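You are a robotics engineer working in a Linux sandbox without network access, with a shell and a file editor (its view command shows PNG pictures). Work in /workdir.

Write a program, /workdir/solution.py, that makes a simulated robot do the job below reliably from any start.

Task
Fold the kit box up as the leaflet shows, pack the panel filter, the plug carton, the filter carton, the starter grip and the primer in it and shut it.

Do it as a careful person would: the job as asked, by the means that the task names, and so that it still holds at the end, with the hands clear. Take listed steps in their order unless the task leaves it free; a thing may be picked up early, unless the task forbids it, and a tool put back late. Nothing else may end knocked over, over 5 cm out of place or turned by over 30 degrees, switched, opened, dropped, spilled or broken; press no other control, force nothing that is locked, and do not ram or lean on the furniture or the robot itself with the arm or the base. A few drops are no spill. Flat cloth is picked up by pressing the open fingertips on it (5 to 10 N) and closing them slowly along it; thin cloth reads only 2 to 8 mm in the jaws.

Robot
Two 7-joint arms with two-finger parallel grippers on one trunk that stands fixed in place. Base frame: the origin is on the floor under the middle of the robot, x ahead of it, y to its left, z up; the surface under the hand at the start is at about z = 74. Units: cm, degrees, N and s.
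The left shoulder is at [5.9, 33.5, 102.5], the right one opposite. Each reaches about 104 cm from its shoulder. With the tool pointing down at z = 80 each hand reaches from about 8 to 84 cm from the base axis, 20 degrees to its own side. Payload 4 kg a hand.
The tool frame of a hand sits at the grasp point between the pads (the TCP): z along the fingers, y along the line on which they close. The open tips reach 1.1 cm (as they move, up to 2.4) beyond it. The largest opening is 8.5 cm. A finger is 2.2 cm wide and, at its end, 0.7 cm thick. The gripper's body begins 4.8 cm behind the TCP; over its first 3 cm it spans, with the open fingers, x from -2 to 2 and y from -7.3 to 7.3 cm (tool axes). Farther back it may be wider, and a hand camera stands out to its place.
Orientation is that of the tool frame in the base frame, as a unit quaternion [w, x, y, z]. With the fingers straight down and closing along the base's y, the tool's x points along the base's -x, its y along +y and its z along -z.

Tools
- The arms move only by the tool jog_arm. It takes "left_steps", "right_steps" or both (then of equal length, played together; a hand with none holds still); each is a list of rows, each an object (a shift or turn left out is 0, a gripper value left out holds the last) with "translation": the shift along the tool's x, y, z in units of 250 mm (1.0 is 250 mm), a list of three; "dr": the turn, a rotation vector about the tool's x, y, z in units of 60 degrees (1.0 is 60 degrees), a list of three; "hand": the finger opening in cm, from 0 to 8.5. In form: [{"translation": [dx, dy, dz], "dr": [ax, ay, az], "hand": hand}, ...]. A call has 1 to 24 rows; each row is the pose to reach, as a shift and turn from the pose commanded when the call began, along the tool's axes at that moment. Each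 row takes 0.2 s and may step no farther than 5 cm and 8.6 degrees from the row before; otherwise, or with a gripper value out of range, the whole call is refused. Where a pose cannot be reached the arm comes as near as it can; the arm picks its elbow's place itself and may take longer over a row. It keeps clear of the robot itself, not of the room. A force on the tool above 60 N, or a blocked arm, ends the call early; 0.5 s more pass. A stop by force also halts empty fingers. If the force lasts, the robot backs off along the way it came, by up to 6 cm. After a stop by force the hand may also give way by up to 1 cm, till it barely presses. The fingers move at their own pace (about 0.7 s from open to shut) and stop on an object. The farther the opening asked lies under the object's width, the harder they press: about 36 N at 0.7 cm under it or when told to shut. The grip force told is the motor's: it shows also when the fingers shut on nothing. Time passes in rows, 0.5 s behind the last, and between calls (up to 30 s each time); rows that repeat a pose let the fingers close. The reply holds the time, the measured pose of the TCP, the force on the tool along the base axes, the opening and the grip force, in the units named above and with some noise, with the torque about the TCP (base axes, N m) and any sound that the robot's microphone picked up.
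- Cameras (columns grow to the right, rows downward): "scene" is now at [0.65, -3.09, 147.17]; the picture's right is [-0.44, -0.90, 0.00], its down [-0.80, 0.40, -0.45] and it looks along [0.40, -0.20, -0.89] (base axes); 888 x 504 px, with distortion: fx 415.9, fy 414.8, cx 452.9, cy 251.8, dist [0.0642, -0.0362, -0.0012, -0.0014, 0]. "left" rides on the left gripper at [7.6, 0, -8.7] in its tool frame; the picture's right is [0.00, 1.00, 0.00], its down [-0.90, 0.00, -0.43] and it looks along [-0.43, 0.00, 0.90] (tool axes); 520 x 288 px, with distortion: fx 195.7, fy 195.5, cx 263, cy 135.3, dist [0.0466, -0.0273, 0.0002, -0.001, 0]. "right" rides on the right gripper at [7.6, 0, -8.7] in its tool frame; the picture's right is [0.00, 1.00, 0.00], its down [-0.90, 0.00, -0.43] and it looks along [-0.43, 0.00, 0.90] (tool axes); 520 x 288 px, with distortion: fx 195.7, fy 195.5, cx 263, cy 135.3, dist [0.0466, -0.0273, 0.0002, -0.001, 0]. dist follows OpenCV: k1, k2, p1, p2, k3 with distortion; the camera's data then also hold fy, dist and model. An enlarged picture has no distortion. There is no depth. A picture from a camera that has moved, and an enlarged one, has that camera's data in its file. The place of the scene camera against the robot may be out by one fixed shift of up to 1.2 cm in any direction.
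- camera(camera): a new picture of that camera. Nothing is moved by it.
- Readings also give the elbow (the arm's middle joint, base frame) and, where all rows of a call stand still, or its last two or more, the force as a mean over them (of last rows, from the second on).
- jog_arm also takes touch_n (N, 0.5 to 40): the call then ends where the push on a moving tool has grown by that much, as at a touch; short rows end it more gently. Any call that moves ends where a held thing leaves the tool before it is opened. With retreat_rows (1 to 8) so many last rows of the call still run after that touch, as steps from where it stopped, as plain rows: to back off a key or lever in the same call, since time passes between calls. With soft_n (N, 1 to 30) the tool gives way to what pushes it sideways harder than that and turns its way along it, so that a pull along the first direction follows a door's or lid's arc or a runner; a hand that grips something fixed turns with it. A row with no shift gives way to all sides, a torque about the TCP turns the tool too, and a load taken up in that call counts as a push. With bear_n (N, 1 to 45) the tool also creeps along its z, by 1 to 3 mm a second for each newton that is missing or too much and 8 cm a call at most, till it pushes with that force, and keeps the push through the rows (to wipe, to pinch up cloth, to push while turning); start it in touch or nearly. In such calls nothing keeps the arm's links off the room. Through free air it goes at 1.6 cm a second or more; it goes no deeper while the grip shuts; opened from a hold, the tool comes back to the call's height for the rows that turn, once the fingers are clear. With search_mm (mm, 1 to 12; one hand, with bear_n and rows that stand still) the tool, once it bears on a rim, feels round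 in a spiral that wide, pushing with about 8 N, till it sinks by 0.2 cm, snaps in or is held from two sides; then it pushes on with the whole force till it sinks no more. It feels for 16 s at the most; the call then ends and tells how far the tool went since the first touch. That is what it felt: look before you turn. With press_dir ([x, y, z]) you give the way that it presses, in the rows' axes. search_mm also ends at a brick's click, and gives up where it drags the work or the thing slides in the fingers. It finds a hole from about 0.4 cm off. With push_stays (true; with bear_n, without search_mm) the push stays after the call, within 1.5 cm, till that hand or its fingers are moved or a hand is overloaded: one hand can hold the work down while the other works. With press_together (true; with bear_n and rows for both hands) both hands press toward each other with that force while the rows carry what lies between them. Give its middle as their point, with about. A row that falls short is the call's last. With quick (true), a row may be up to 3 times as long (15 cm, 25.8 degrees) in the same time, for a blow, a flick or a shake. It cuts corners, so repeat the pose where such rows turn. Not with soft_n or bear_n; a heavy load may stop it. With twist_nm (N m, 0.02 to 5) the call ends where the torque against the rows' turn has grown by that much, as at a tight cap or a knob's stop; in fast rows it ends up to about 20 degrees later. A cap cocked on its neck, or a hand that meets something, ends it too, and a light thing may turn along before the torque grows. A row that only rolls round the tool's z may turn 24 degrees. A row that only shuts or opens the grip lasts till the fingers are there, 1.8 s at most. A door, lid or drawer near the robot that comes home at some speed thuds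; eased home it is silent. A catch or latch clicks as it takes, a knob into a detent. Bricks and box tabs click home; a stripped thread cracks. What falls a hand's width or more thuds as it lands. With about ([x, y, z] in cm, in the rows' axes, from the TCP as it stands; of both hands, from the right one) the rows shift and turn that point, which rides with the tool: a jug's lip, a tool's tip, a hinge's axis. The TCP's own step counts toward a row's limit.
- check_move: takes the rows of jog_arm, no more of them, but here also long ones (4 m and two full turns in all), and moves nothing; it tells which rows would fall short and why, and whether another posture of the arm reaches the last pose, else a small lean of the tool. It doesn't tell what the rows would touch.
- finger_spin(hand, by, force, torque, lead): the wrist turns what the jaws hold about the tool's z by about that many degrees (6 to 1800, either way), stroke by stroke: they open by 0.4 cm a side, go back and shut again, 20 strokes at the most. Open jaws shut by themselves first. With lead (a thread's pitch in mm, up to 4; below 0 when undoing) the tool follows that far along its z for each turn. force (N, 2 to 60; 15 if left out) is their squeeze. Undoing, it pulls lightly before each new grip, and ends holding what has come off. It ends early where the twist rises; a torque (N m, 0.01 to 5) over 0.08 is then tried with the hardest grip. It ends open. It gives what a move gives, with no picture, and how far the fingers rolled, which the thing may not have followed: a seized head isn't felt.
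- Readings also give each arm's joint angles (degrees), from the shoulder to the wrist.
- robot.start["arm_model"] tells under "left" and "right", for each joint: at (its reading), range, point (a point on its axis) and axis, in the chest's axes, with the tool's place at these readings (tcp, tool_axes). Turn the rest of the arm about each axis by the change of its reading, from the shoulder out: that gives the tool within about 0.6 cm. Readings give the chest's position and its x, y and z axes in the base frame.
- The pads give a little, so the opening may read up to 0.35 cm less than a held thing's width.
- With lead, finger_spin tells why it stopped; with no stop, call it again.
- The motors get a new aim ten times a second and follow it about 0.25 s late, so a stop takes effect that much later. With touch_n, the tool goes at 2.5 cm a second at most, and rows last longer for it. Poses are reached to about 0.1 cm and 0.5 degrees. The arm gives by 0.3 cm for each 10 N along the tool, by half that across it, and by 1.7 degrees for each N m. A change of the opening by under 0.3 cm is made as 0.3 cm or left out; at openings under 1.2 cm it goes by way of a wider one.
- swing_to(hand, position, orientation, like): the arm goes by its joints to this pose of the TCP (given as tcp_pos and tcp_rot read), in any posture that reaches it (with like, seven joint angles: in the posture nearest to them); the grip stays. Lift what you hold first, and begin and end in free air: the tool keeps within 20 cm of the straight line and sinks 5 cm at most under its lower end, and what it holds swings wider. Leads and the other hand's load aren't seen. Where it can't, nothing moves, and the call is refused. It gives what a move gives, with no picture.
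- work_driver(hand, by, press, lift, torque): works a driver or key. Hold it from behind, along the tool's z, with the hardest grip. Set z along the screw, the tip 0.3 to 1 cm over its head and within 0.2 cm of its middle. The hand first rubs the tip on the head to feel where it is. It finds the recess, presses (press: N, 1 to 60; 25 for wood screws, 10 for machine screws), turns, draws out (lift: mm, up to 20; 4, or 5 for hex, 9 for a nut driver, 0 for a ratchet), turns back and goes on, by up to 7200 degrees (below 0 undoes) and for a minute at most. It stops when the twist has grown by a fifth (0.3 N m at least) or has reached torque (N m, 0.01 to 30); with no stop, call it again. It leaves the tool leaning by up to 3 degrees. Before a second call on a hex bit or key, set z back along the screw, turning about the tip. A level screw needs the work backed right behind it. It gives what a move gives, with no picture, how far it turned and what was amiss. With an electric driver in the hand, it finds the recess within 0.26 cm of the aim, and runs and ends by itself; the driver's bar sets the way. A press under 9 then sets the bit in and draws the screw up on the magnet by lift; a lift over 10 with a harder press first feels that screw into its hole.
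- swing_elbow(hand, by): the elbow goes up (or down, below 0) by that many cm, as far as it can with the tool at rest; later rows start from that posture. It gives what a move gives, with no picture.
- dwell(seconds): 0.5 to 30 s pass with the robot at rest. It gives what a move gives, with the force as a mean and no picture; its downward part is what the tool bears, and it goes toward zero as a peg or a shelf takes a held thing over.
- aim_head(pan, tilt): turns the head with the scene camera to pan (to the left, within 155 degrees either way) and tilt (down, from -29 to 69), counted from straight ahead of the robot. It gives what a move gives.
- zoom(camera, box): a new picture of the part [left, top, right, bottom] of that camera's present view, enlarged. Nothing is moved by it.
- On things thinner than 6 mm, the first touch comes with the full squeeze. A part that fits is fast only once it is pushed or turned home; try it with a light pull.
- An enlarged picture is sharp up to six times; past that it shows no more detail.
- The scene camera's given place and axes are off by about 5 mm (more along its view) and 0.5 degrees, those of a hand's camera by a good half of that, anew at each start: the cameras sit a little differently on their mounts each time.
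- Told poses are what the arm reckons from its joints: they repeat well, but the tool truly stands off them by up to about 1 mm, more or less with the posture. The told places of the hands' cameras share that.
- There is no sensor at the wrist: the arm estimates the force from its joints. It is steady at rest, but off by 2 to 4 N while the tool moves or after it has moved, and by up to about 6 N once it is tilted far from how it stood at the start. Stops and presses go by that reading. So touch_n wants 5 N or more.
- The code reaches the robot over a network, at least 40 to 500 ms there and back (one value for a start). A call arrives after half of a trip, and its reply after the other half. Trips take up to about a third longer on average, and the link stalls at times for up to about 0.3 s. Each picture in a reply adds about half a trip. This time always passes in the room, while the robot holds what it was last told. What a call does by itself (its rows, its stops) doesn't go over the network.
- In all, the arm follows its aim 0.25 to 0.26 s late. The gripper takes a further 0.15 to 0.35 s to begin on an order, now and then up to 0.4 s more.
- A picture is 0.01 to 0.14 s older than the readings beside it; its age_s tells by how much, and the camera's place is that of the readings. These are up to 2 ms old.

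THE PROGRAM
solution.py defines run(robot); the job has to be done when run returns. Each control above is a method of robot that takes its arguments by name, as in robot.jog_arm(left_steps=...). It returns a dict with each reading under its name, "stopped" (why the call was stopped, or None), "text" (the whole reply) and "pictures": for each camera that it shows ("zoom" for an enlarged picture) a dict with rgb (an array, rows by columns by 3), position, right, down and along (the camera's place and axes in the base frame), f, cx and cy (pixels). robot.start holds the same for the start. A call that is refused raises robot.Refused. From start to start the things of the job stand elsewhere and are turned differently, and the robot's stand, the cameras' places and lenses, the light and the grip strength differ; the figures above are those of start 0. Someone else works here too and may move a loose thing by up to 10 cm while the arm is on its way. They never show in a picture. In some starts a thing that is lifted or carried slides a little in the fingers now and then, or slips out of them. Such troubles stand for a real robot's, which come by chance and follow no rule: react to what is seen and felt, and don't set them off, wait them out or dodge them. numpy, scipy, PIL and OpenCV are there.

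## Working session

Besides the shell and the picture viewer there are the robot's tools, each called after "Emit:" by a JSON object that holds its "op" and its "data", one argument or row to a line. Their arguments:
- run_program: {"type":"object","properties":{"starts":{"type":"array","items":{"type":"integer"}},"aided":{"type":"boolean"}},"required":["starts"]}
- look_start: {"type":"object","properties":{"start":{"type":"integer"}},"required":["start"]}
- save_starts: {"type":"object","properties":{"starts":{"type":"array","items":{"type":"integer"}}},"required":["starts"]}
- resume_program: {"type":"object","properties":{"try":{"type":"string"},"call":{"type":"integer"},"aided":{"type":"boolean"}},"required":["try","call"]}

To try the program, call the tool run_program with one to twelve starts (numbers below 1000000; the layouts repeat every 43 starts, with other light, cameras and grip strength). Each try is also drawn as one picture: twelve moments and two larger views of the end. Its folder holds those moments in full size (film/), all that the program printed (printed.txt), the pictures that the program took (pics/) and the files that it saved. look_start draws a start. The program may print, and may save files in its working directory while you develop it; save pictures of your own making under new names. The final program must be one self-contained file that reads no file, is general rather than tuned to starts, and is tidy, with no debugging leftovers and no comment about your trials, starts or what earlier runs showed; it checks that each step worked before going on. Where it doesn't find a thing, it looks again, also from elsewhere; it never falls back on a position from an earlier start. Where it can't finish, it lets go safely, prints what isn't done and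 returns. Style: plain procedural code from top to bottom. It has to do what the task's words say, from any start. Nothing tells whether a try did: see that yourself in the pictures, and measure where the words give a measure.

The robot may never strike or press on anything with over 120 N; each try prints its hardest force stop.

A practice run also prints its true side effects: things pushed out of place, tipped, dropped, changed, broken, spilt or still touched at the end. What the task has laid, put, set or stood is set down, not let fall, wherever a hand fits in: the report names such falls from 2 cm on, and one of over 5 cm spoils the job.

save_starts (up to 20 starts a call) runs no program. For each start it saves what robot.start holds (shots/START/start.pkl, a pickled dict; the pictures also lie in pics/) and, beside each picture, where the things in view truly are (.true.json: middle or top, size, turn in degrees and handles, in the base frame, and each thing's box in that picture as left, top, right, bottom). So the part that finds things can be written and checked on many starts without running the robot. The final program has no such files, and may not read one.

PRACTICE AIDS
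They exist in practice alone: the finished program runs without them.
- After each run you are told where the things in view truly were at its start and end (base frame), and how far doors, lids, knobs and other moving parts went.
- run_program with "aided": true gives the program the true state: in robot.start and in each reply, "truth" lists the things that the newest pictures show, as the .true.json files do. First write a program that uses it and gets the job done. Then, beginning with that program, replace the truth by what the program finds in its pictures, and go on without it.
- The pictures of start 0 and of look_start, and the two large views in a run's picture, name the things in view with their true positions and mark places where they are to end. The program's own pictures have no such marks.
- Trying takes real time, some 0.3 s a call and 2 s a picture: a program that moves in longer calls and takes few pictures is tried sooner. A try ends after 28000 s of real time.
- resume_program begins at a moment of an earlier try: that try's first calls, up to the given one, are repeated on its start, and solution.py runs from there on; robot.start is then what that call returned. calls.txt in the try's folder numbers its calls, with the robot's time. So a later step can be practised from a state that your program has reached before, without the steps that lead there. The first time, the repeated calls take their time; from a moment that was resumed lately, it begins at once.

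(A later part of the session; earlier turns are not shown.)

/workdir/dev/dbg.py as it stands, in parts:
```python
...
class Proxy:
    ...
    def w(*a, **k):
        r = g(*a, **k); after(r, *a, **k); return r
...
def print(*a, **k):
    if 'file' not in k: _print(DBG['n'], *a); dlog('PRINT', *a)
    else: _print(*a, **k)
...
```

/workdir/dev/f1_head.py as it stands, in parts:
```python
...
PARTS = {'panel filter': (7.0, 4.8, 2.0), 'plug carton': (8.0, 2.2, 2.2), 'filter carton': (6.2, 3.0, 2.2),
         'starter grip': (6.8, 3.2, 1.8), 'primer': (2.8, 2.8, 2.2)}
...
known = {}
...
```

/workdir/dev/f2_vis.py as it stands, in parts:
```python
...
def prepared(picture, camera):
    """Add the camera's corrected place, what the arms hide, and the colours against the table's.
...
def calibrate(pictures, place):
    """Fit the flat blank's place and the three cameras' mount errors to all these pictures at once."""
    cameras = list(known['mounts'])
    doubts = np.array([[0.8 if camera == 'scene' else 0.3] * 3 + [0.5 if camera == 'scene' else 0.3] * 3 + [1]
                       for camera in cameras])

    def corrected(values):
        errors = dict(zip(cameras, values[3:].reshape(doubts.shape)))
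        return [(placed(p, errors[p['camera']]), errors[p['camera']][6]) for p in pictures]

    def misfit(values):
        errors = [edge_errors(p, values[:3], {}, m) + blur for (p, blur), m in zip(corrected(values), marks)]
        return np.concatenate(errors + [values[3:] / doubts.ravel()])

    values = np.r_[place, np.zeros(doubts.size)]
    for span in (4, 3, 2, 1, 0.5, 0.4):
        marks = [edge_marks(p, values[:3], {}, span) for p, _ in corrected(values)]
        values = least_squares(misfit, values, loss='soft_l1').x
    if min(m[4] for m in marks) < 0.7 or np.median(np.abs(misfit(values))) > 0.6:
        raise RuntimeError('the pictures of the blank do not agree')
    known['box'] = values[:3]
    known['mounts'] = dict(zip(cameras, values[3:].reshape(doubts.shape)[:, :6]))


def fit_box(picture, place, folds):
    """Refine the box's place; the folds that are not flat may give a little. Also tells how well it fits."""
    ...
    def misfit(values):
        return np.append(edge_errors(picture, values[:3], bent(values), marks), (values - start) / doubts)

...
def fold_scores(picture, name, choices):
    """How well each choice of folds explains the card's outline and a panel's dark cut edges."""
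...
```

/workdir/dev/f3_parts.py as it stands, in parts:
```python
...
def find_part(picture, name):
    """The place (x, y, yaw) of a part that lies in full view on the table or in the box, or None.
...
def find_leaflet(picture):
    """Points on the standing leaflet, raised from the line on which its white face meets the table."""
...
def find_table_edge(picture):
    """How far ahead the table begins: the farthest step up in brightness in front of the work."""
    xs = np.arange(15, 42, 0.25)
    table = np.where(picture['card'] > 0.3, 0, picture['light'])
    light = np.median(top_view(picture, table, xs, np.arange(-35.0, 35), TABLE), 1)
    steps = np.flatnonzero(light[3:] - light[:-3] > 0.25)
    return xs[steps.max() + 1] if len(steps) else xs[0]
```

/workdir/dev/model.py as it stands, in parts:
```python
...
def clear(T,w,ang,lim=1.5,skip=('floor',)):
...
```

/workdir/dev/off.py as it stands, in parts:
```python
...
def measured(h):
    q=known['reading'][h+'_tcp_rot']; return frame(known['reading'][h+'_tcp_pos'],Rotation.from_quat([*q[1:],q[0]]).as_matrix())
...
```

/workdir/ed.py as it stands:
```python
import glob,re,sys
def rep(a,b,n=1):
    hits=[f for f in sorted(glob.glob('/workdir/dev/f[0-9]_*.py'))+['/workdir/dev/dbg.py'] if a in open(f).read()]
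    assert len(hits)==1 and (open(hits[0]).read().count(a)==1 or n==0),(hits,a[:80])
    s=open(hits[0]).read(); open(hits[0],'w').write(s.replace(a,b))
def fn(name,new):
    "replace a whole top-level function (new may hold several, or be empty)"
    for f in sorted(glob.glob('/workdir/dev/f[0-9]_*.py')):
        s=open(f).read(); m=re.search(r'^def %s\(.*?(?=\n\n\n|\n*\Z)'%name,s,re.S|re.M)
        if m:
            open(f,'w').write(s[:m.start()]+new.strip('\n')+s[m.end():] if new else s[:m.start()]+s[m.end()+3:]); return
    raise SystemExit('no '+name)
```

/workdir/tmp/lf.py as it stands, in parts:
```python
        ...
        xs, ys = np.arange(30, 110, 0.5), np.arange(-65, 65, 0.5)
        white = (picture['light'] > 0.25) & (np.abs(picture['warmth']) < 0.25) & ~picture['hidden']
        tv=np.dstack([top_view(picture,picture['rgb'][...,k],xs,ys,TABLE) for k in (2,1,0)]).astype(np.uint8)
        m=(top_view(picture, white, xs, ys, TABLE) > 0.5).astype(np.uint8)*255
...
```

```bash
cd /workdir && python3 - <<'E'
from ed import *
rep("""    if min(m[4] for m in marks) < 0.7 or np.median(np.abs(misfit(values))) > 0.6:
""","""    clear = {p['camera'] for p, m in zip(pictures, marks) if m[4] > 0.7}
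    if len(clear) < len(cameras) or np.median(np.abs(misfit(values))) > 0.6:
""")
E
cat > tmp/exp.py <<'E'
exec(open('/workdir/dev/off.py').read())
from multiprocessing import Pool
from collections import Counter
def load(f,gain):
    v=pickle.load(open(f,'rb')); known.clear(); known.update(v['known']); known['reading']=v['reading']
    p=dict(v['picture']); cam=p['camera']
    g=gain if gain<3 else gain/np.exp(known['greys'][cam][1])
    p['rgb']=np.clip(cv2.imdecode(v['png'],1)*g,0,255).astype(np.uint8); known['greys']={**known['greys'],cam:np.log((np.exp(known['greys'][cam])-4)*g+4)}
    v['pic']=prepared(p,cam); return v
def job(a):
    f,gain=a; out=[]
    v=load(f,gain); p=v['pic']; c='scene' if p['camera']=='scene' else 'hand'
    if f.endswith('parts.pkl'):
        for n in PARTS:
            if n in known['packed'] or n not in v['truth']: continue
            t=v['truth'][n]
            if c=='hand' and np.linalg.norm(np.array(t['centre'][:2])-measured(p['camera'])[:2,3])>6: continue
            r=find_part(p,n); e=None if r is None else np.linalg.norm(r[:2]-t['centre'][:2])
            out.append((gain,c,n,'miss' if e is None else 'ok' if e<0.6 else 'off'))
    elif f.endswith('ang.pkl'):
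        k=fold_scores(p,v['name'],v['angles']).argmax(); w=load(f,1); k0=fold_scores(w['pic'],v['name'],v['angles']).argmax()
        out.append((gain,c,'ang','ok' if abs(v['angles'][k][v['name']]-v['angles'][k0][v['name']])<=8 else 'off'))
    else:
        r,s=fit_box(p,v['place'],known['folds']); w=load(f,1); r0,s0=fit_box(w['pic'],v['place'],known['folds'])
        if s0>0.5: out.append((gain,c,'fit','miss' if s<0.5 else 'ok' if np.linalg.norm(r[:2]-r0[:2])<0.15 else 'off'))
    return out
if __name__=='__main__':
    fs=[f for s in (130,141,143,154) for f in sorted(glob.glob(f'/workdir/runs/087_start{s}/v*.pkl'))[1:]]
    fs=[f for i,f in enumerate(fs) if not f.endswith('fit.pkl') or i%3==0]
    gains=[float(g) for g in sys.argv[1:]]
    with Pool(6) as P: R=Counter(x for o in P.map(job,[(f,g) for g in gains for f in fs]) for x in o)
    for c in ('scene','hand'):
        for n in (*PARTS,'fit','ang'):
            print(c,n,' | '.join(f"{R[g,c,n,'ok']}/{R[g,c,n,'miss']}/{R[g,c,n,'off']}" for g in gains))
E
nproc; export OMP_NUM_THREADS=1; time python3 tmp/exp.py 1 95 215 240
```

```text
2
scene panel filter 42/0/0 | 42/0/0 | 42/0/0 | 42/0/0
scene plug carton 41/0/1 | 41/0/1 | 41/0/1 | 41/0/1
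scene filter carton 42/0/0 | 42/0/0 | 42/0/0 | 42/0/0
scene starter grip 42/0/0 | 42/0/0 | 42/0/0 | 42/0/0
scene primer 42/0/0 | 42/0/0 | 42/0/0 | 42/0/0
scene fit 73/0/0 | 73/0/0 | 73/0/0 | 73/0/0
scene ang 72/0/0 | 71/0/1 | 72/0/0 | 71/0/1
hand panel filter 12/0/0 | 12/0/0 | 12/0/0 | 12/0/0
hand plug carton 10/0/0 | 10/0/0 | 10/0/0 | 10/0/0
hand filter carton 8/0/0 | 8/0/0 | 8/0/0 | 8/0/0
hand starter grip 8/0/0 | 8/0/0 | 8/0/0 | 8/0/0
hand primer 10/0/0 | 10/0/0 | 10/0/0 | 10/0/0
hand fit 0/0/0 | 0/0/0 | 0/0/0 | 0/0/0
hand ang 32/0/0 | 32/0/0 | 32/0/0 | 32/0/0
real	5m2.889s
user	9m43.751s
sys	0m6.615s
```

```bash
cd /workdir && python3 - <<'E'
from ed import *
rep("""    white = (picture['light'] > 0.25) & (np.abs(picture['warmth']) < 0.25) & ~picture['hidden']
""","""    bright = picture['light'] > min(0.25, picture['light'].max() - 0.04)
    white = bright & (np.abs(picture['warmth']) < 0.25) & ~picture['hidden']
""")
E
cat > tmp/exp2.py <<'E'
exec(open('/workdir/tmp/exp.py').read().split("def job")[0])
for d in sorted(glob.glob('/workdir/runs/087_*')+glob.glob('/workdir/runs/084_*')+glob.glob('/workdir/runs/090_*')):
    f=glob.glob(d+'/v005_1_fit.pkl')[0]; line=d[-8:]
    for gain in (1,95,195,215,235):
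        p=load(f,gain)['pic']; L=find_leaflet(p)[1:]
        if gain==1: L0=L; line+=f' n{len(L)} e{find_table_edge(p)}'; continue
        line+=f" | miss{cKDTree(L).query(L0)[0].max():.0f} extra{cKDTree(L0).query(L)[0].max():.0f} e{find_table_edge(p)}" if len(L) else ' | none'
    print(line)
E
python3 tmp/exp2.py
```

```text
_start22 n875 e29.25 | miss0 extra0 e29.25 | miss0 extra0 e29.25 | miss0 extra0 e29.25 | miss0 extra100 e29.25
_start23 n875 e28.0 | miss0 extra0 e28.0 | miss1 extra1 e28.0 | miss1 extra1 e28.0 | miss0 extra100 e28.0
_start25 n875 e32.0 | miss0 extra0 e32.0 | miss1 extra1 e32.0 | miss1 extra1 e32.0 | miss0 extra0 e32.0
start130 n875 e28.25 | miss0 extra0 e28.25 | miss2 extra1 e28.25 | miss0 extra0 e28.25 | miss9 extra90 e28.25
start133 n875 e23.25 | miss0 extra0 e23.25 | miss1 extra1 e23.25 | miss0 extra0 e23.25 | miss0 extra84 e23.25
start134 n875 e23.0 | miss1 extra1 e23.0 | miss1 extra1 e23.0 | miss1 extra1 e23.0 | miss0 extra82 e23.0
start141 n875 e25.75 | miss0 extra0 e25.75 | miss1 extra1 e25.75 | miss1 extra1 e25.75 | miss0 extra90 e25.75
start143 n875 e29.25 | miss1 extra1 e29.25 | miss1 extra1 e29.25 | miss1 extra1 e29.25 | miss18 extra63 e29.25
start145 n875 e24.75 | miss0 extra0 e24.75 | miss4 extra1 e24.75 | miss4 extra1 e24.75 | miss4 extra38 e24.75
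start149 n875 e23.25 | miss0 extra0 e23.25 | miss0 extra0 e23.25 | miss0 extra0 e23.25 | miss1 extra93 e23.25
start154 n875 e34.0 | miss0 extra0 e34.0 | miss1 extra1 e34.0 | miss1 extra1 e34.0 | miss0 extra48 e34.0
_start38 n875 e38.5 | miss0 extra0 e38.5 | miss1 extra1 e38.5 | miss1 extra1 e38.5 | miss1 extra1 e38.5
_start42 n875 e23.75 | miss0 extra0 e23.75 | miss0 extra0 e23.75 | miss0 extra0 e23.75 | miss1 extra97 e23.75
```

```bash
cd /workdir && python3 - <<'E'
from ed import *
rep("min(0.25, picture['light'].max() - 0.04)","np.clip(picture['light'].max() - 0.04, 0.12, 0.25)")
E
python3 tmp/exp2.py | cut -d'|' -f1,4,5 | head -13; ./mk tries=5
```

```text
_start22 n875 e29.25 | miss0 extra0 e29.25 | none
_start23 n875 e28.0 | miss1 extra1 e28.0 | none
_start25 n875 e32.0 | miss1 extra1 e32.0 | none
start130 n875 e28.25 | miss0 extra0 e28.25 | none
start133 n875 e23.25 | miss0 extra0 e23.25 | none
start134 n875 e23.0 | miss1 extra1 e23.0 | none
start141 n875 e25.75 | miss1 extra1 e25.75 | none
start143 n875 e29.25 | miss1 extra1 e29.25 | none
start145 n875 e24.75 | miss4 extra1 e24.75 | miss4 extra1 e24.75
start149 n875 e23.25 | miss0 extra0 e23.25 | miss1 extra1 e23.25
start154 n875 e34.0 | miss1 extra1 e34.0 | none
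_start38 n875 e38.5 | miss1 extra1 e38.5 | none
_start42 n875 e23.75 | miss0 extra0 e23.75 | miss0 extra0 e23.75
```

Emit:
{"op": "run_program", "data": {
  "starts": [38,42,81,124],
  "aided": true
}}

```text
start 38: the program ran to its end; ended at 1083 s after 463 calls; force stops 0; side effects: none; picture: runs/091_start38/film.png
truly, at the start (base frame, cm): kit box middle [56.3, 4.2, 74.1], turned -112.0 degrees; panel filter middle [62.4, 26.2, 75.0], turned -148.0 degrees; kit box inside top [56.4, 4.1, 74.3], turned -112.0 degrees; plug carton middle [44.8, 31.6, 75.1], turned 69.0 degrees; filter carton middle [57.4, -27.5, 75.1], turned 147.0 degrees; starter grip middle [53.5, -17.7, 74.9], turned -42.0 degrees; primer middle [79.0, 28.9, 75.1], turned 7.0 degrees; kit box left front ear middle [51.8, 19.1, 74.1], turned to -0.0 degrees (shut 90.0, open 0.0); kit box left side middle [60.8, 15.4, 74.1], turned to 0.0 degrees (shut 90.0, open 0.0); kit box right front ear middle [42.7, -3.3, 74.1], turned to -0.0 degrees (shut 90.0, open 0.0); kit box right side middle [51.7, -7.0, 74.1], turned to 0.0 degrees (shut 90.0, open 0.0); kit box wall top middle [44.8, 8.9, 74.1], turned to -0.0 degrees (shut 90.0, open 0.0); kit box inner wall middle [42.2, 9.9, 74.1], turned to -0.0 degrees (shut 90.0, open 0.0); kit box front wall middle [47.3, 7.8, 74.1], turned to -0.0 degrees (shut 90.0, open 0.0); kit box right back ear middle [60.6, -10.6, 74.1], turned to 0.0 degrees (shut 90.0, open 0.0); kit box left back ear middle [69.7, 11.8, 74.1], turned to 0.0 degrees (shut 90.0, open 0.0)
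truly, at the end (base frame, cm): kit box middle [51.2, 14.1, 74.1], turned -79.0 degrees; panel filter middle [49.0, 18.7, 75.3], turned -169.0 degrees; kit box inside top [51.4, 14.1, 74.3], turned -79.0 degrees; plug carton middle [55.6, 11.1, 75.4], turned 101.0 degrees; filter carton middle [51.0, 8.0, 75.4], turned -169.0 degrees; starter grip middle [50.0, 12.9, 75.2], turned 11.0 degrees; primer middle [54.2, 19.7, 75.4], turned 75.0 degrees; kit box left side middle [49.3, 23.5, 76.6], turned to 89.6 degrees (shut 90.0, open 0.0); kit box left lid wing middle [49.9, 23.1, 77.0], turned to 91.3 degrees (shut 90.0, open 0.0); kit box right side middle [53.1, 4.6, 76.6], turned to 89.6 degrees (shut 90.0, open 0.0); kit box right lid wing middle [53.5, 5.1, 77.0], turned to 90.5 degrees (shut 90.0, open 0.0); kit box right front ear middle [45.8, 6.1, 76.6], turned to 89.6 degrees (shut 90.0, open 0.0); kit box left back ear middle [56.6, 22.2, 76.6], turned to 89.7 degrees (shut 90.0, open 0.0); kit box right back ear middle [59.3, 8.6, 76.6], turned to 89.8 degrees (shut 90.0, open 0.0); kit box wall top middle [44.5, 12.7, 79.1], turned to 75.1 degrees (shut 90.0, open 0.0); kit box lid middle [51.9, 14.2, 78.8], turned to 94.3 degrees (shut 90.0, open 0.0)
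truly, parts that move: kit box left front ear turns from 90 (shut) to 0 (open) degrees: -0 at the start, -31.4 to 157.4 on the way, 89.6 at the end; kit box left side turns from 90 (shut) to 0 (open) degrees: 0 at the start, 0 to 148.1 on the way, 89.6 at the end; kit box right front ear turns from 90 (shut) to 0 (open) degrees: -0 at the start, -36.8 to 157.6 on the way, 89.6 at the end; kit box right side turns from 90 (shut) to 0 (open) degrees: 0 at the start, 0 to 149.5 on the way, 89.6 at the end; kit box wall top turns from 90 (shut) to 0 (open) degrees: -0 at the start, -0 to 80.4 on the way, 75.1 at the end; kit box inner wall turns from 90 (shut) to 0 (open) degrees: -0 at the start, -0 to 141.5 on the way, 103.8 at the end; kit box front wall turns from 90 (shut) to 0 (open) degrees: -0 at the start, -0 to 90.6 on the way, 89.6 at the end; kit box right back ear turns from 90 (shut) to 0 (open) degrees: 0 at the start, -36.7 to 156.7 on the way, 89.8 at the end
349 Trouble on the way to pack the plug carton: the plug carton is not in the hand.
463 The kit box is folded, packed and shut.
463 end t=1080

start 42: the program ran to its end; ended at 949 s after 431 calls; force stops 0; side effects: none; picture: runs/091_start42/film.png
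truly, at the start (base frame, cm): kit box middle [45.9, 0.7, 74.1], turned -118.0 degrees; panel filter middle [55.8, 18.7, 75.0], turned -2.0 degrees; kit box inside top [46.1, 0.6, 74.3], turned -118.0 degrees; plug carton middle [30.7, 21.0, 75.1], turned 179.0 degrees; filter carton middle [47.6, -28.9, 75.1], turned 9.0 degrees; starter grip middle [27.9, -33.9, 74.9], turned 103.0 degrees; primer middle [51.2, 26.3, 75.1], turned -18.0 degrees; kit box right back ear middle [48.6, -14.5, 74.1], turned to 0.0 degrees (shut 90.0, open 0.0); kit box right lid wing middle [57.5, -18.1, 74.1], turned to 0.0 degrees (shut 90.0, open 0.0); kit box left front ear middle [43.1, 16.0, 74.1], turned to -0.0 degrees (shut 90.0, open 0.0); kit box left side middle [51.7, 11.3, 74.1], turned to 0.0 degrees (shut 90.0, open 0.0); kit box right side middle [40.2, -10.0, 74.1], turned to 0.0 degrees (shut 90.0, open 0.0); kit box left back ear middle [60.1, 6.8, 74.1], turned to 0.0 degrees (shut 90.0, open 0.0); kit box back wall middle [54.4, -3.9, 74.1], turned to -0.0 degrees (shut 90.0, open 0.0); kit box lid middle [62.4, -8.2, 74.1], turned to 0.0 degrees (shut 90.0, open 0.0); kit box front wall middle [37.4, 5.2, 74.1], turned to -0.0 degrees (shut 90.0, open 0.0)
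truly, at the end (base frame, cm): kit box middle [44.3, -4.2, 74.1], turned -101.0 degrees; kit box inside top [44.5, -4.2, 74.3], turned -101.0 degrees; kit box right side middle [42.5, -13.7, 76.6], turned to 89.6 degrees (shut 90.0, open 0.0); kit box right lid wing middle [43.0, -13.3, 77.0], turned to 89.1 degrees (shut 90.0, open 0.0); kit box left side middle [46.2, 5.3, 76.6], turned to 89.6 degrees (shut 90.0, open 0.0); kit box left lid wing middle [46.5, 4.8, 77.0], turned to 89.1 degrees (shut 90.0, open 0.0); kit box right front ear middle [36.3, -9.5, 76.6], turned to 89.6 degrees (shut 90.0, open 0.0); kit box right back ear middle [49.7, -12.3, 76.6], turned to 89.8 degrees (shut 90.0, open 0.0); kit box left back ear middle [52.3, 1.3, 76.6], turned to 89.8 degrees (shut 90.0, open 0.0); kit box wall top middle [37.6, -2.9, 79.1], turned to 75.5 degrees (shut 90.0, open 0.0); kit box lid middle [45.0, -4.3, 78.8], turned to 94.3 degrees (shut 90.0, open 0.0); kit box inner wall middle [38.0, -2.9, 76.8], turned to 103.4 degrees (shut 90.0, open 0.0); kit box front wall middle [37.3, -2.8, 76.6], turned to 89.6 degrees (shut 90.0, open 0.0); kit box lid flap middle [38.4, -3.0, 76.6], turned to 85.4 degrees (shut 90.0, open 0.0); kit box back wall middle [51.4, -5.5, 76.6], turned to 87.5 degrees (shut 90.0, open 0.0)
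truly, parts that move: kit box right back ear turns from 90 (shut) to 0 (open) degrees: 0 at the start, -35.7 to 157.1 on the way, 89.8 at the end; kit box right lid wing turns from 90 (shut) to 0 (open) degrees: 0 at the start, 0 to 168.6 on the way, 89.1 at the end; kit box left front ear turns from 90 (shut) to 0 (open) degrees: -0 at the start, -33.6 to 156.7 on the way, 89.6 at the end; kit box left side turns from 90 (shut) to 0 (open) degrees: 0 at the start, 0 to 148.7 on the way, 89.6 at the end; kit box right side turns from 90 (shut) to 0 (open) degrees: 0 at the start, 0 to 149.2 on the way, 89.6 at the end; kit box left back ear turns from 90 (shut) to 0 (open) degrees: 0 at the start, -33.6 to 156.2 on the way, 89.8 at the end; kit box back wall turns from 90 (shut) to 0 (open) degrees: -0 at the start, -0 to 90.5 on the way, 87.5 at the end; kit box lid turns from 90 (shut) to 0 (open) degrees: 0 at the start, 0 to 94.3 on the way, 94.3 at the end
318 Trouble on the way to pack the plug carton: the plug carton slipped out of the hand.
431 The kit box is folded, packed and shut.
431 end t=946

start 81: the program ran to its end; ended at 1017 s after 460 calls; force stops 0; side effects: none; picture: runs/091_start81/film.png
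truly, at the start (base frame, cm): kit box middle [56.3, 4.2, 74.1], turned -112.0 degrees; panel filter middle [62.4, 26.2, 75.0], turned -148.0 degrees; kit box inside top [56.4, 4.1, 74.3], turned -112.0 degrees; plug carton middle [44.8, 31.6, 75.1], turned 69.0 degrees; filter carton middle [57.4, -27.5, 75.1], turned 147.0 degrees; starter grip middle [53.5, -17.7, 74.9], turned -42.0 degrees; primer middle [79.0, 28.9, 75.1], turned 7.0 degrees; kit box left front ear middle [51.8, 19.1, 74.1], turned to -0.0 degrees (shut 90.0, open 0.0); kit box right side middle [51.7, -7.0, 74.1], turned to 0.0 degrees (shut 90.0, open 0.0); kit box right back ear middle [60.6, -10.6, 74.1], turned to 0.0 degrees (shut 90.0, open 0.0); kit box left side middle [60.8, 15.4, 74.1], turned to 0.0 degrees (shut 90.0, open 0.0); kit box inner wall middle [42.2, 9.9, 74.1], turned to -0.0 degrees (shut 90.0, open 0.0); kit box wall top middle [44.8, 8.9, 74.1], turned to -0.0 degrees (shut 90.0, open 0.0); kit box front wall middle [47.3, 7.8, 74.1], turned to -0.0 degrees (shut 90.0, open 0.0); kit box right front ear middle [42.7, -3.3, 74.1], turned to -0.0 degrees (shut 90.0, open 0.0); kit box right lid wing middle [69.7, -13.2, 74.1], turned to 0.0 degrees (shut 90.0, open 0.0)
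truly, at the end (base frame, cm): kit box middle [51.2, 14.2, 74.1], turned -79.0 degrees; panel filter middle [48.9, 18.7, 75.3], turned -169.0 degrees; kit box inside top [51.4, 14.2, 74.3], turned -79.0 degrees; plug carton middle [55.7, 11.4, 75.4], turned 101.0 degrees; filter carton middle [50.8, 8.1, 75.4], turned -169.0 degrees; starter grip middle [49.9, 13.1, 75.2], turned 11.0 degrees; primer middle [54.1, 19.8, 75.4], turned 75.0 degrees; kit box left side middle [49.3, 23.7, 76.6], turned to 89.6 degrees (shut 90.0, open 0.0); kit box left lid wing middle [49.9, 23.3, 77.0], turned to 90.4 degrees (shut 90.0, open 0.0); kit box right side middle [53.1, 4.7, 76.6], turned to 89.6 degrees (shut 90.0, open 0.0); kit box right lid wing middle [53.5, 5.2, 77.0], turned to 89.2 degrees (shut 90.0, open 0.0); kit box right front ear middle [45.8, 6.3, 76.6], turned to 89.6 degrees (shut 90.0, open 0.0); kit box left back ear middle [56.5, 22.3, 76.6], turned to 89.8 degrees (shut 90.0, open 0.0); kit box right back ear middle [59.2, 8.8, 76.6], turned to 89.8 degrees (shut 90.0, open 0.0); kit box wall top middle [44.5, 12.9, 79.1], turned to 74.6 degrees (shut 90.0, open 0.0); kit box lid middle [51.9, 14.3, 78.8], turned to 94.3 degrees (shut 90.0, open 0.0)
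truly, parts that move: kit box left front ear turns from 90 (shut) to 0 (open) degrees: -0 at the start, -30.1 to 159 on the way, 89.6 at the end; kit box right side turns from 90 (shut) to 0 (open) degrees: 0 at the start, 0 to 149.4 on the way, 89.6 at the end; kit box right back ear turns from 90 (shut) to 0 (open) degrees: 0 at the start, -36.1 to 156 on the way, 89.8 at the end; kit box left side turns from 90 (shut) to 0 (open) degrees: 0 at the start, 0 to 147.7 on the way, 89.6 at the end; kit box inner wall turns from 90 (shut) to 0 (open) degrees: -0 at the start, -0 to 142.9 on the way, 104.3 at the end; kit box wall top turns from 90 (shut) to 0 (open) degrees: -0 at the start, -0 to 79.5 on the way, 74.6 at the end; kit box front wall turns from 90 (shut) to 0 (open) degrees: -0 at the start, -0.1 to 91 on the way, 89.7 at the end; kit box right front ear turns from 90 (shut) to 0 (open) degrees: -0 at the start, -36.2 to 158 on the way, 89.6 at the end
460 The kit box is folded, packed and shut.
460 end t=1014

start 124: the program ran to its end; ended at 960 s after 477 calls; force stops 0; side effects: none; picture: runs/091_start124/film.png
truly, at the start (base frame, cm): kit box middle [56.3, 4.2, 74.1], turned -112.0 degrees; panel filter middle [62.4, 26.2, 75.0], turned -148.0 degrees; kit box inside top [56.4, 4.1, 74.3], turned -112.0 degrees; plug carton middle [44.8, 31.6, 75.1], turned 69.0 degrees; filter carton middle [57.4, -27.5, 75.1], turned 147.0 degrees; starter grip middle [53.5, -17.7, 74.9], turned -42.0 degrees; primer middle [79.0, 28.9, 75.1], turned 7.0 degrees; kit box right side middle [51.7, -7.0, 74.1], turned to 0.0 degrees (shut 90.0, open 0.0); kit box right back ear middle [60.6, -10.6, 74.1], turned to 0.0 degrees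 (shut 90.0, open 0.0); kit box right front ear middle [42.7, -3.3, 74.1], turned to -0.0 degrees (shut 90.0, open 0.0); kit box right lid wing middle [69.7, -13.2, 74.1], turned to 0.0 degrees (shut 90.0, open 0.0); kit box back wall middle [65.2, 0.6, 74.1], turned to -0.0 degrees (shut 90.0, open 0.0); kit box left front ear middle [51.8, 19.1, 74.1], turned to -0.0 degrees (shut 90.0, open 0.0); kit box front wall middle [47.3, 7.8, 74.1], turned to -0.0 degrees (shut 90.0, open 0.0); kit box wall top middle [44.8, 8.9, 74.1], turned to -0.0 degrees (shut 90.0, open 0.0); kit box lid middle [73.6, -2.9, 74.1], turned to -0.0 degrees (shut 90.0, open 0.0)
truly, at the end (base frame, cm): kit box middle [51.3, 14.2, 74.1], turned -79.0 degrees; panel filter middle [48.9, 18.8, 75.3], turned -169.0 degrees; kit box inside top [51.4, 14.3, 74.3], turned -79.0 degrees; plug carton middle [55.9, 11.2, 75.4], turned 101.0 degrees; filter carton middle [51.1, 8.1, 75.4], turned -169.0 degrees; starter grip middle [50.0, 13.0, 75.2], turned 11.0 degrees; primer middle [54.3, 19.9, 75.4], turned 80.0 degrees; kit box left side middle [49.4, 23.7, 76.6], turned to 89.4 degrees (shut 90.0, open 0.0); kit box left lid wing middle [50.0, 23.2, 77.1], turned to 95.4 degrees (shut 90.0, open 0.0); kit box right side middle [53.2, 4.7, 76.6], turned to 89.4 degrees (shut 90.0, open 0.0); kit box right lid wing middle [53.5, 5.3, 77.1], turned to 89.5 degrees (shut 90.0, open 0.0); kit box right front ear middle [45.9, 6.3, 76.6], turned to 89.6 degrees (shut 90.0, open 0.0); kit box left back ear middle [56.6, 22.4, 76.6], turned to 89.8 degrees (shut 90.0, open 0.0); kit box right back ear middle [59.3, 8.8, 76.6], turned to 89.8 degrees (shut 90.0, open 0.0); kit box wall top middle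 [44.6, 12.9, 79.2], turned to 72.9 degrees (shut 90.0, open 0.0); kit box lid middle [52.0, 14.4, 78.9], turned to 93.5 degrees (shut 90.0, open 0.0)
truly, parts that move: kit box right side turns from 90 (shut) to 0 (open) degrees: 0 at the start, 0 to 148.6 on the way, 89.4 at the end; kit box right back ear turns from 90 (shut) to 0 (open) degrees: 0 at the start, -33.3 to 157.4 on the way, 89.8 at the end; kit box right front ear turns from 90 (shut) to 0 (open) degrees: -0 at the start, -33.4 to 159.1 on the way, 89.6 at the end; kit box right lid wing turns from 90 (shut) to 0 (open) degrees: 0 at the start, 0 to 170 on the way, 89.5 at the end; kit box back wall turns from 90 (shut) to 0 (open) degrees: -0 at the start, -0.1 to 90.5 on the way, 86.7 at the end; kit box left front ear turns from 90 (shut) to 0 (open) degrees: -0 at the start, -32.6 to 157.5 on the way, 89.6 at the end; kit box front wall turns from 90 (shut) to 0 (open) degrees: -0 at the start, -0.1 to 91.9 on the way, 89.7 at the end; kit box wall top turns from 90 (shut) to 0 (open) degrees: -0 at the start, -0.2 to 79.8 on the way, 72.9 at the end
361 Trouble on the way to pack the plug carton: the plug carton is not in the hand.
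477 The kit box is folded, packed and shut.
477 end t=958
```

```bash
cd /workdir && ./sm 091 | cut -c1-150; ./lg 091_start38 340 352; ./lg 091_start124 352 362
```

```text
## 091_start124
18 PLACE [56.5, 4.1, -112.2] -> [56.5, 4.1, -112.2] [] edge 38.5
44 PLACE [56.4, 4.2, -112.2] -> [59, 2, -90] [] edge 38.5
57 PLACE [58.9, 1.8, -90.1] -> [58.9, 1.8, -90.1] [] edge 38.5
84 PLACE [58.8, 1.8, -90] -> [58.8, 1.8, -90] [] edge 38.5
134 PLACE [58.5, 1.9, -90] -> [58.5, 1.9, -90] [] edge 38.5
170   TXT stopped in row 5 (left hand): the held thing left the tool
173   TXT stopped in row 6 (left hand): the held thing left the tool
187 PLACE [59.6, 1.8, -90.5] -> [45, 14, -85] ['panel filter'] edge 38.5
205 PLACE [59.6, 1.8, -90.5] -> [45, 14, -85] [] edge 38.5
219 PLACE [45.2, 13.9, -85.2] -> [45.2, 13.9, -85.2] [] edge 38.5
304 PART primer missed in scene
309 PLACE [45.1, 13.8, -84.4] -> [51, 14, -80] [] edge 38.5
322 PART primer missed in scene
324 PART primer missed in scene
326 PART primer missed in scene
332 PLACE [51.2, 14, -80.2] -> [51.2, 14, -80.2] [] edge 38.5
361 HELD plug carton False [-6.6, -3.3, 3] 0
361 PRINT Trouble on the way to pack the plug carton: the plug carton is not in the hand.
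477 PRINT The kit box is folded, packed and shut.
477 PRINT end t=958
## 091_start38
18 PLACE [56.3, 4.2, -112.5] -> [56.3, 4.2, -112.5] [] edge 38.25
44 PLACE [56.4, 4.2, -112.5] -> [59, 4, -95] [] edge 38.25
57 PLACE [58.9, 3.9, -95.4] -> [58.9, 3.9, -95.4] [] edge 38.25
83 PLACE [58.9, 3.9, -95.3] -> [58.9, 3.9, -95.3] [] edge 38.25
133 PLACE [58.6, 3.8, -95.3] -> [58.6, 3.8, -95.3] [] edge 38.25
168   TXT stopped in row 14 (left hand): the held thing left the tool
188 PLACE [59.4, 3.7, -96.7] -> [45, 14, -85] ['panel filter'] edge 38.25
206 PLACE [59.4, 3.7, -96.7] -> [45, 14, -85] [] edge 38.25
220 PLACE [45, 13.9, -85.5] -> [45, 13.9, -85.5] [] edge 38.25
295 PART primer missed in scene
300 PLACE [45, 13.7, -84.1] -> [51, 14, -80] [] edge 38.25
313 PART primer missed in scene
315 PART primer missed in scene
317 PART primer missed in scene
323 PLACE [51.1, 13.9, -80.6] -> [51.1, 13.9, -80.6] [] edge 38.25
348   TXT stopped in row 4 (left hand): the held thing left the tool
349 HELD plug carton False [0.1, 0.1, 2.9] 0
349 PRINT Trouble on the way to pack the plug carton: the plug carton is not in the hand.
463 PRINT The kit box is folded, packed and shut.
463 PRINT end t=1080
## 091_start42
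18 PLACE [45.9, 0.6, -118.1] -> [45.9, 0.6, -118.1] [] edge 23.25
44 PLACE [45.8, 0.5, -118] -> [52, -2, -100] [] edge 23.25
57 PLACE [52, -2.1, -100] -> [52, -2.1, -100] [] edge 23.25
84 PLACE [51.9, -2, -100] -> [51.9, -2, -100] [] edge 23.25
135 PLACE [51.6, -2, -99.9] -> [51.6, -2, -99.9] [] edge 23.25
171   TXT stopped in row 3 (left hand): the held thing left the tool
188 PLACE [52.1, -2, -100.9] -> [43, -4, -100] [] edge 23.25
201 PLACE [43, -4, -99.9] -> [43, -4, -99.9] [] edge 23.25
277 PLACE [43, -3.6, -101.4] -> [44, -4, -100] [] edge 23.25
290 PLACE [44.1, -4, -99.8] -> [44.1, -4, -99.8] [] edge 23.25
318   TXT stopped in row 7 (left hand): the held thing left the tool
318 PRINT Trouble on the way to pack the plug carton: the plug carton slipped out of the hand.
431 PRINT The kit box is folded, packed and shut.
431 PRINT end t=946
## 091_start81
18 PLACE [56.3, 4.2, -112.2] -> [56.3, 4.2, -112.2] [] edge 38.25
44 PLACE [56.3, 4.2, -112.1] -> [59, 4, -95] [] edge 38.25
57 PLACE [59, 3.9, -95] -> [59, 3.9, -95] [] edge 38.25
84 PLACE [59, 4, -94.9] -> [59, 4, -94.9] [] edge 38.25
134 PLACE [58.5, 4, -94.9] -> [59, 4, -95] [] edge 38.25
147 PLACE [58.9, 3.9, -95.3] -> [58.9, 3.9, -95.3] [] edge 38.25
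182   TXT stopped in row 15 (left hand): the held thing left the tool
200 PLACE [59.7, 3.9, -96] -> [45, 14, -85] ['panel filter'] edge 38.25
218 PLACE [59.7, 3.9, -96] -> [45, 14, -85] [] edge 38.25
232 PLACE [45, 13.9, -84.9] -> [45, 13.9, -84.9] [] edge 38.25
307 PART primer missed in scene
312 PLACE [45, 13.8, -84.2] -> [51, 14, -80] [] edge 38.25
325 PART primer missed in scene
327 PART primer missed in scene
329 PART primer missed in scene
335 PLACE [50.9, 14, -80.1] -> [50.9, 14, -80.1] [] edge 38.25
460 PRINT The kit box is folded, packed and shut.
460 PRINT end t=1014
340    . pack/park l[-24.1, -6, 17] F[0, 1, -0] w8.52/0
340 PACKED panel filter True [-5, -1.5, 90.5]
340 === STEP 8 pack the plug carton t=815
341 LOC [51.1, 13.9, -80.6] err[0.2, -0, 0.1] yaw-0.6 | ls=89 lbe=84 wt=75 lw=92 iw=104 fw=90 bw=36 rbe=84
341 GRASP plug carton ('left', [44.8, 31.7, 77.1], 68, [0, 0, -1], 2.2, 4)
342    . pick/travel l[-18.5, -3.2, 10.1] F[-2, -0, -0] w8.52/0
343 GRASP plug carton ('left', [44.9, 31.6, 77.1], 68, [0, 0, -1], 2.2, 4)
344    . pick/travel l[-18.5, -3.1, 8.9] F[-0, -0, -1] w3.96/0
345    . pack/pick l[-18.5, -3.1, 5.7] F[-0, -1, -0] w3.96/0
346    . pack/pick l[-18.6, -3.1, 0.9] F[-1, -1, -0] w3.96/0
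347    . pick/grip l[-18.6, -3.1, 0.7] F[-1, -1, -0] w2.21/7
348   TXT stopped in row 4 (left hand): the held thing left the tool; the commanded pose is now the measured one
348    . pack/pick l[-18.5, -3.2, 3.6] F[-1, -1, 0] w1.8/0
349 HELD plug carton False [0.1, 0.1, 2.9] 0
349 PRINT Trouble on the way to pack the plug carton: the plug carton is not in the hand.
350    . let_go/grip l[-18.5, -3.2, 3.8] F[-1, -1, 0] w3.79/0
351    . stow/park l[-40.3, -3.6, 18.8] F[0, -1, -1] w3.79/0
352    . stow/park r[64.3, -20.9, 18.6] F[0, 0, 0] w0/20
352 === STEP 8 pack the plug carton t=842
352 GRASP plug carton ('left', [45, 31.6, 77.1], 69, [0, 0, -1], 2.2, 4)
353    . pick/travel l[-18.4, -3.2, 8.8] F[-1, 0, -1] w4/0
354    . pack/pick l[-18.4, -3.2, 5.7] F[-1, 1, 1] w4/0
355    . pack/pick l[-18.4, -3.1, 0.9] F[-1, -0, 2] w4/0
356    . pick/grip l[-18.4, -3.1, 0.7] F[-1, -0, 2] w1.91/0
357    . pick/grip l[-18.4, -3.1, 0.7] F[-1, -0, 2] w1.61/0
358    . pick/grip l[-18.4, -3.1, 0.7] F[-1, -0, 2] w1.32/0
359    . pick/grip l[-18.4, -3.1, 0.7] F[-1, -0, 2] w0.99/0
360    . pack/pick l[-18.4, -3.2, 3.6] F[-1, 1, -2] w0.99/0
361 HELD plug carton False [-6.6, -3.3, 3] 0
361 PRINT Trouble on the way to pack the plug carton: the plug carton is not in the hand.
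362    . let_go/grip l[-18.4, -3.2, 3.7] F[-1, 1, -2] w2.99/0
```

```bash
cd /workdir; cp -r dev /tmp/dev_bak_ctx12b
```

```text
(no output)
```

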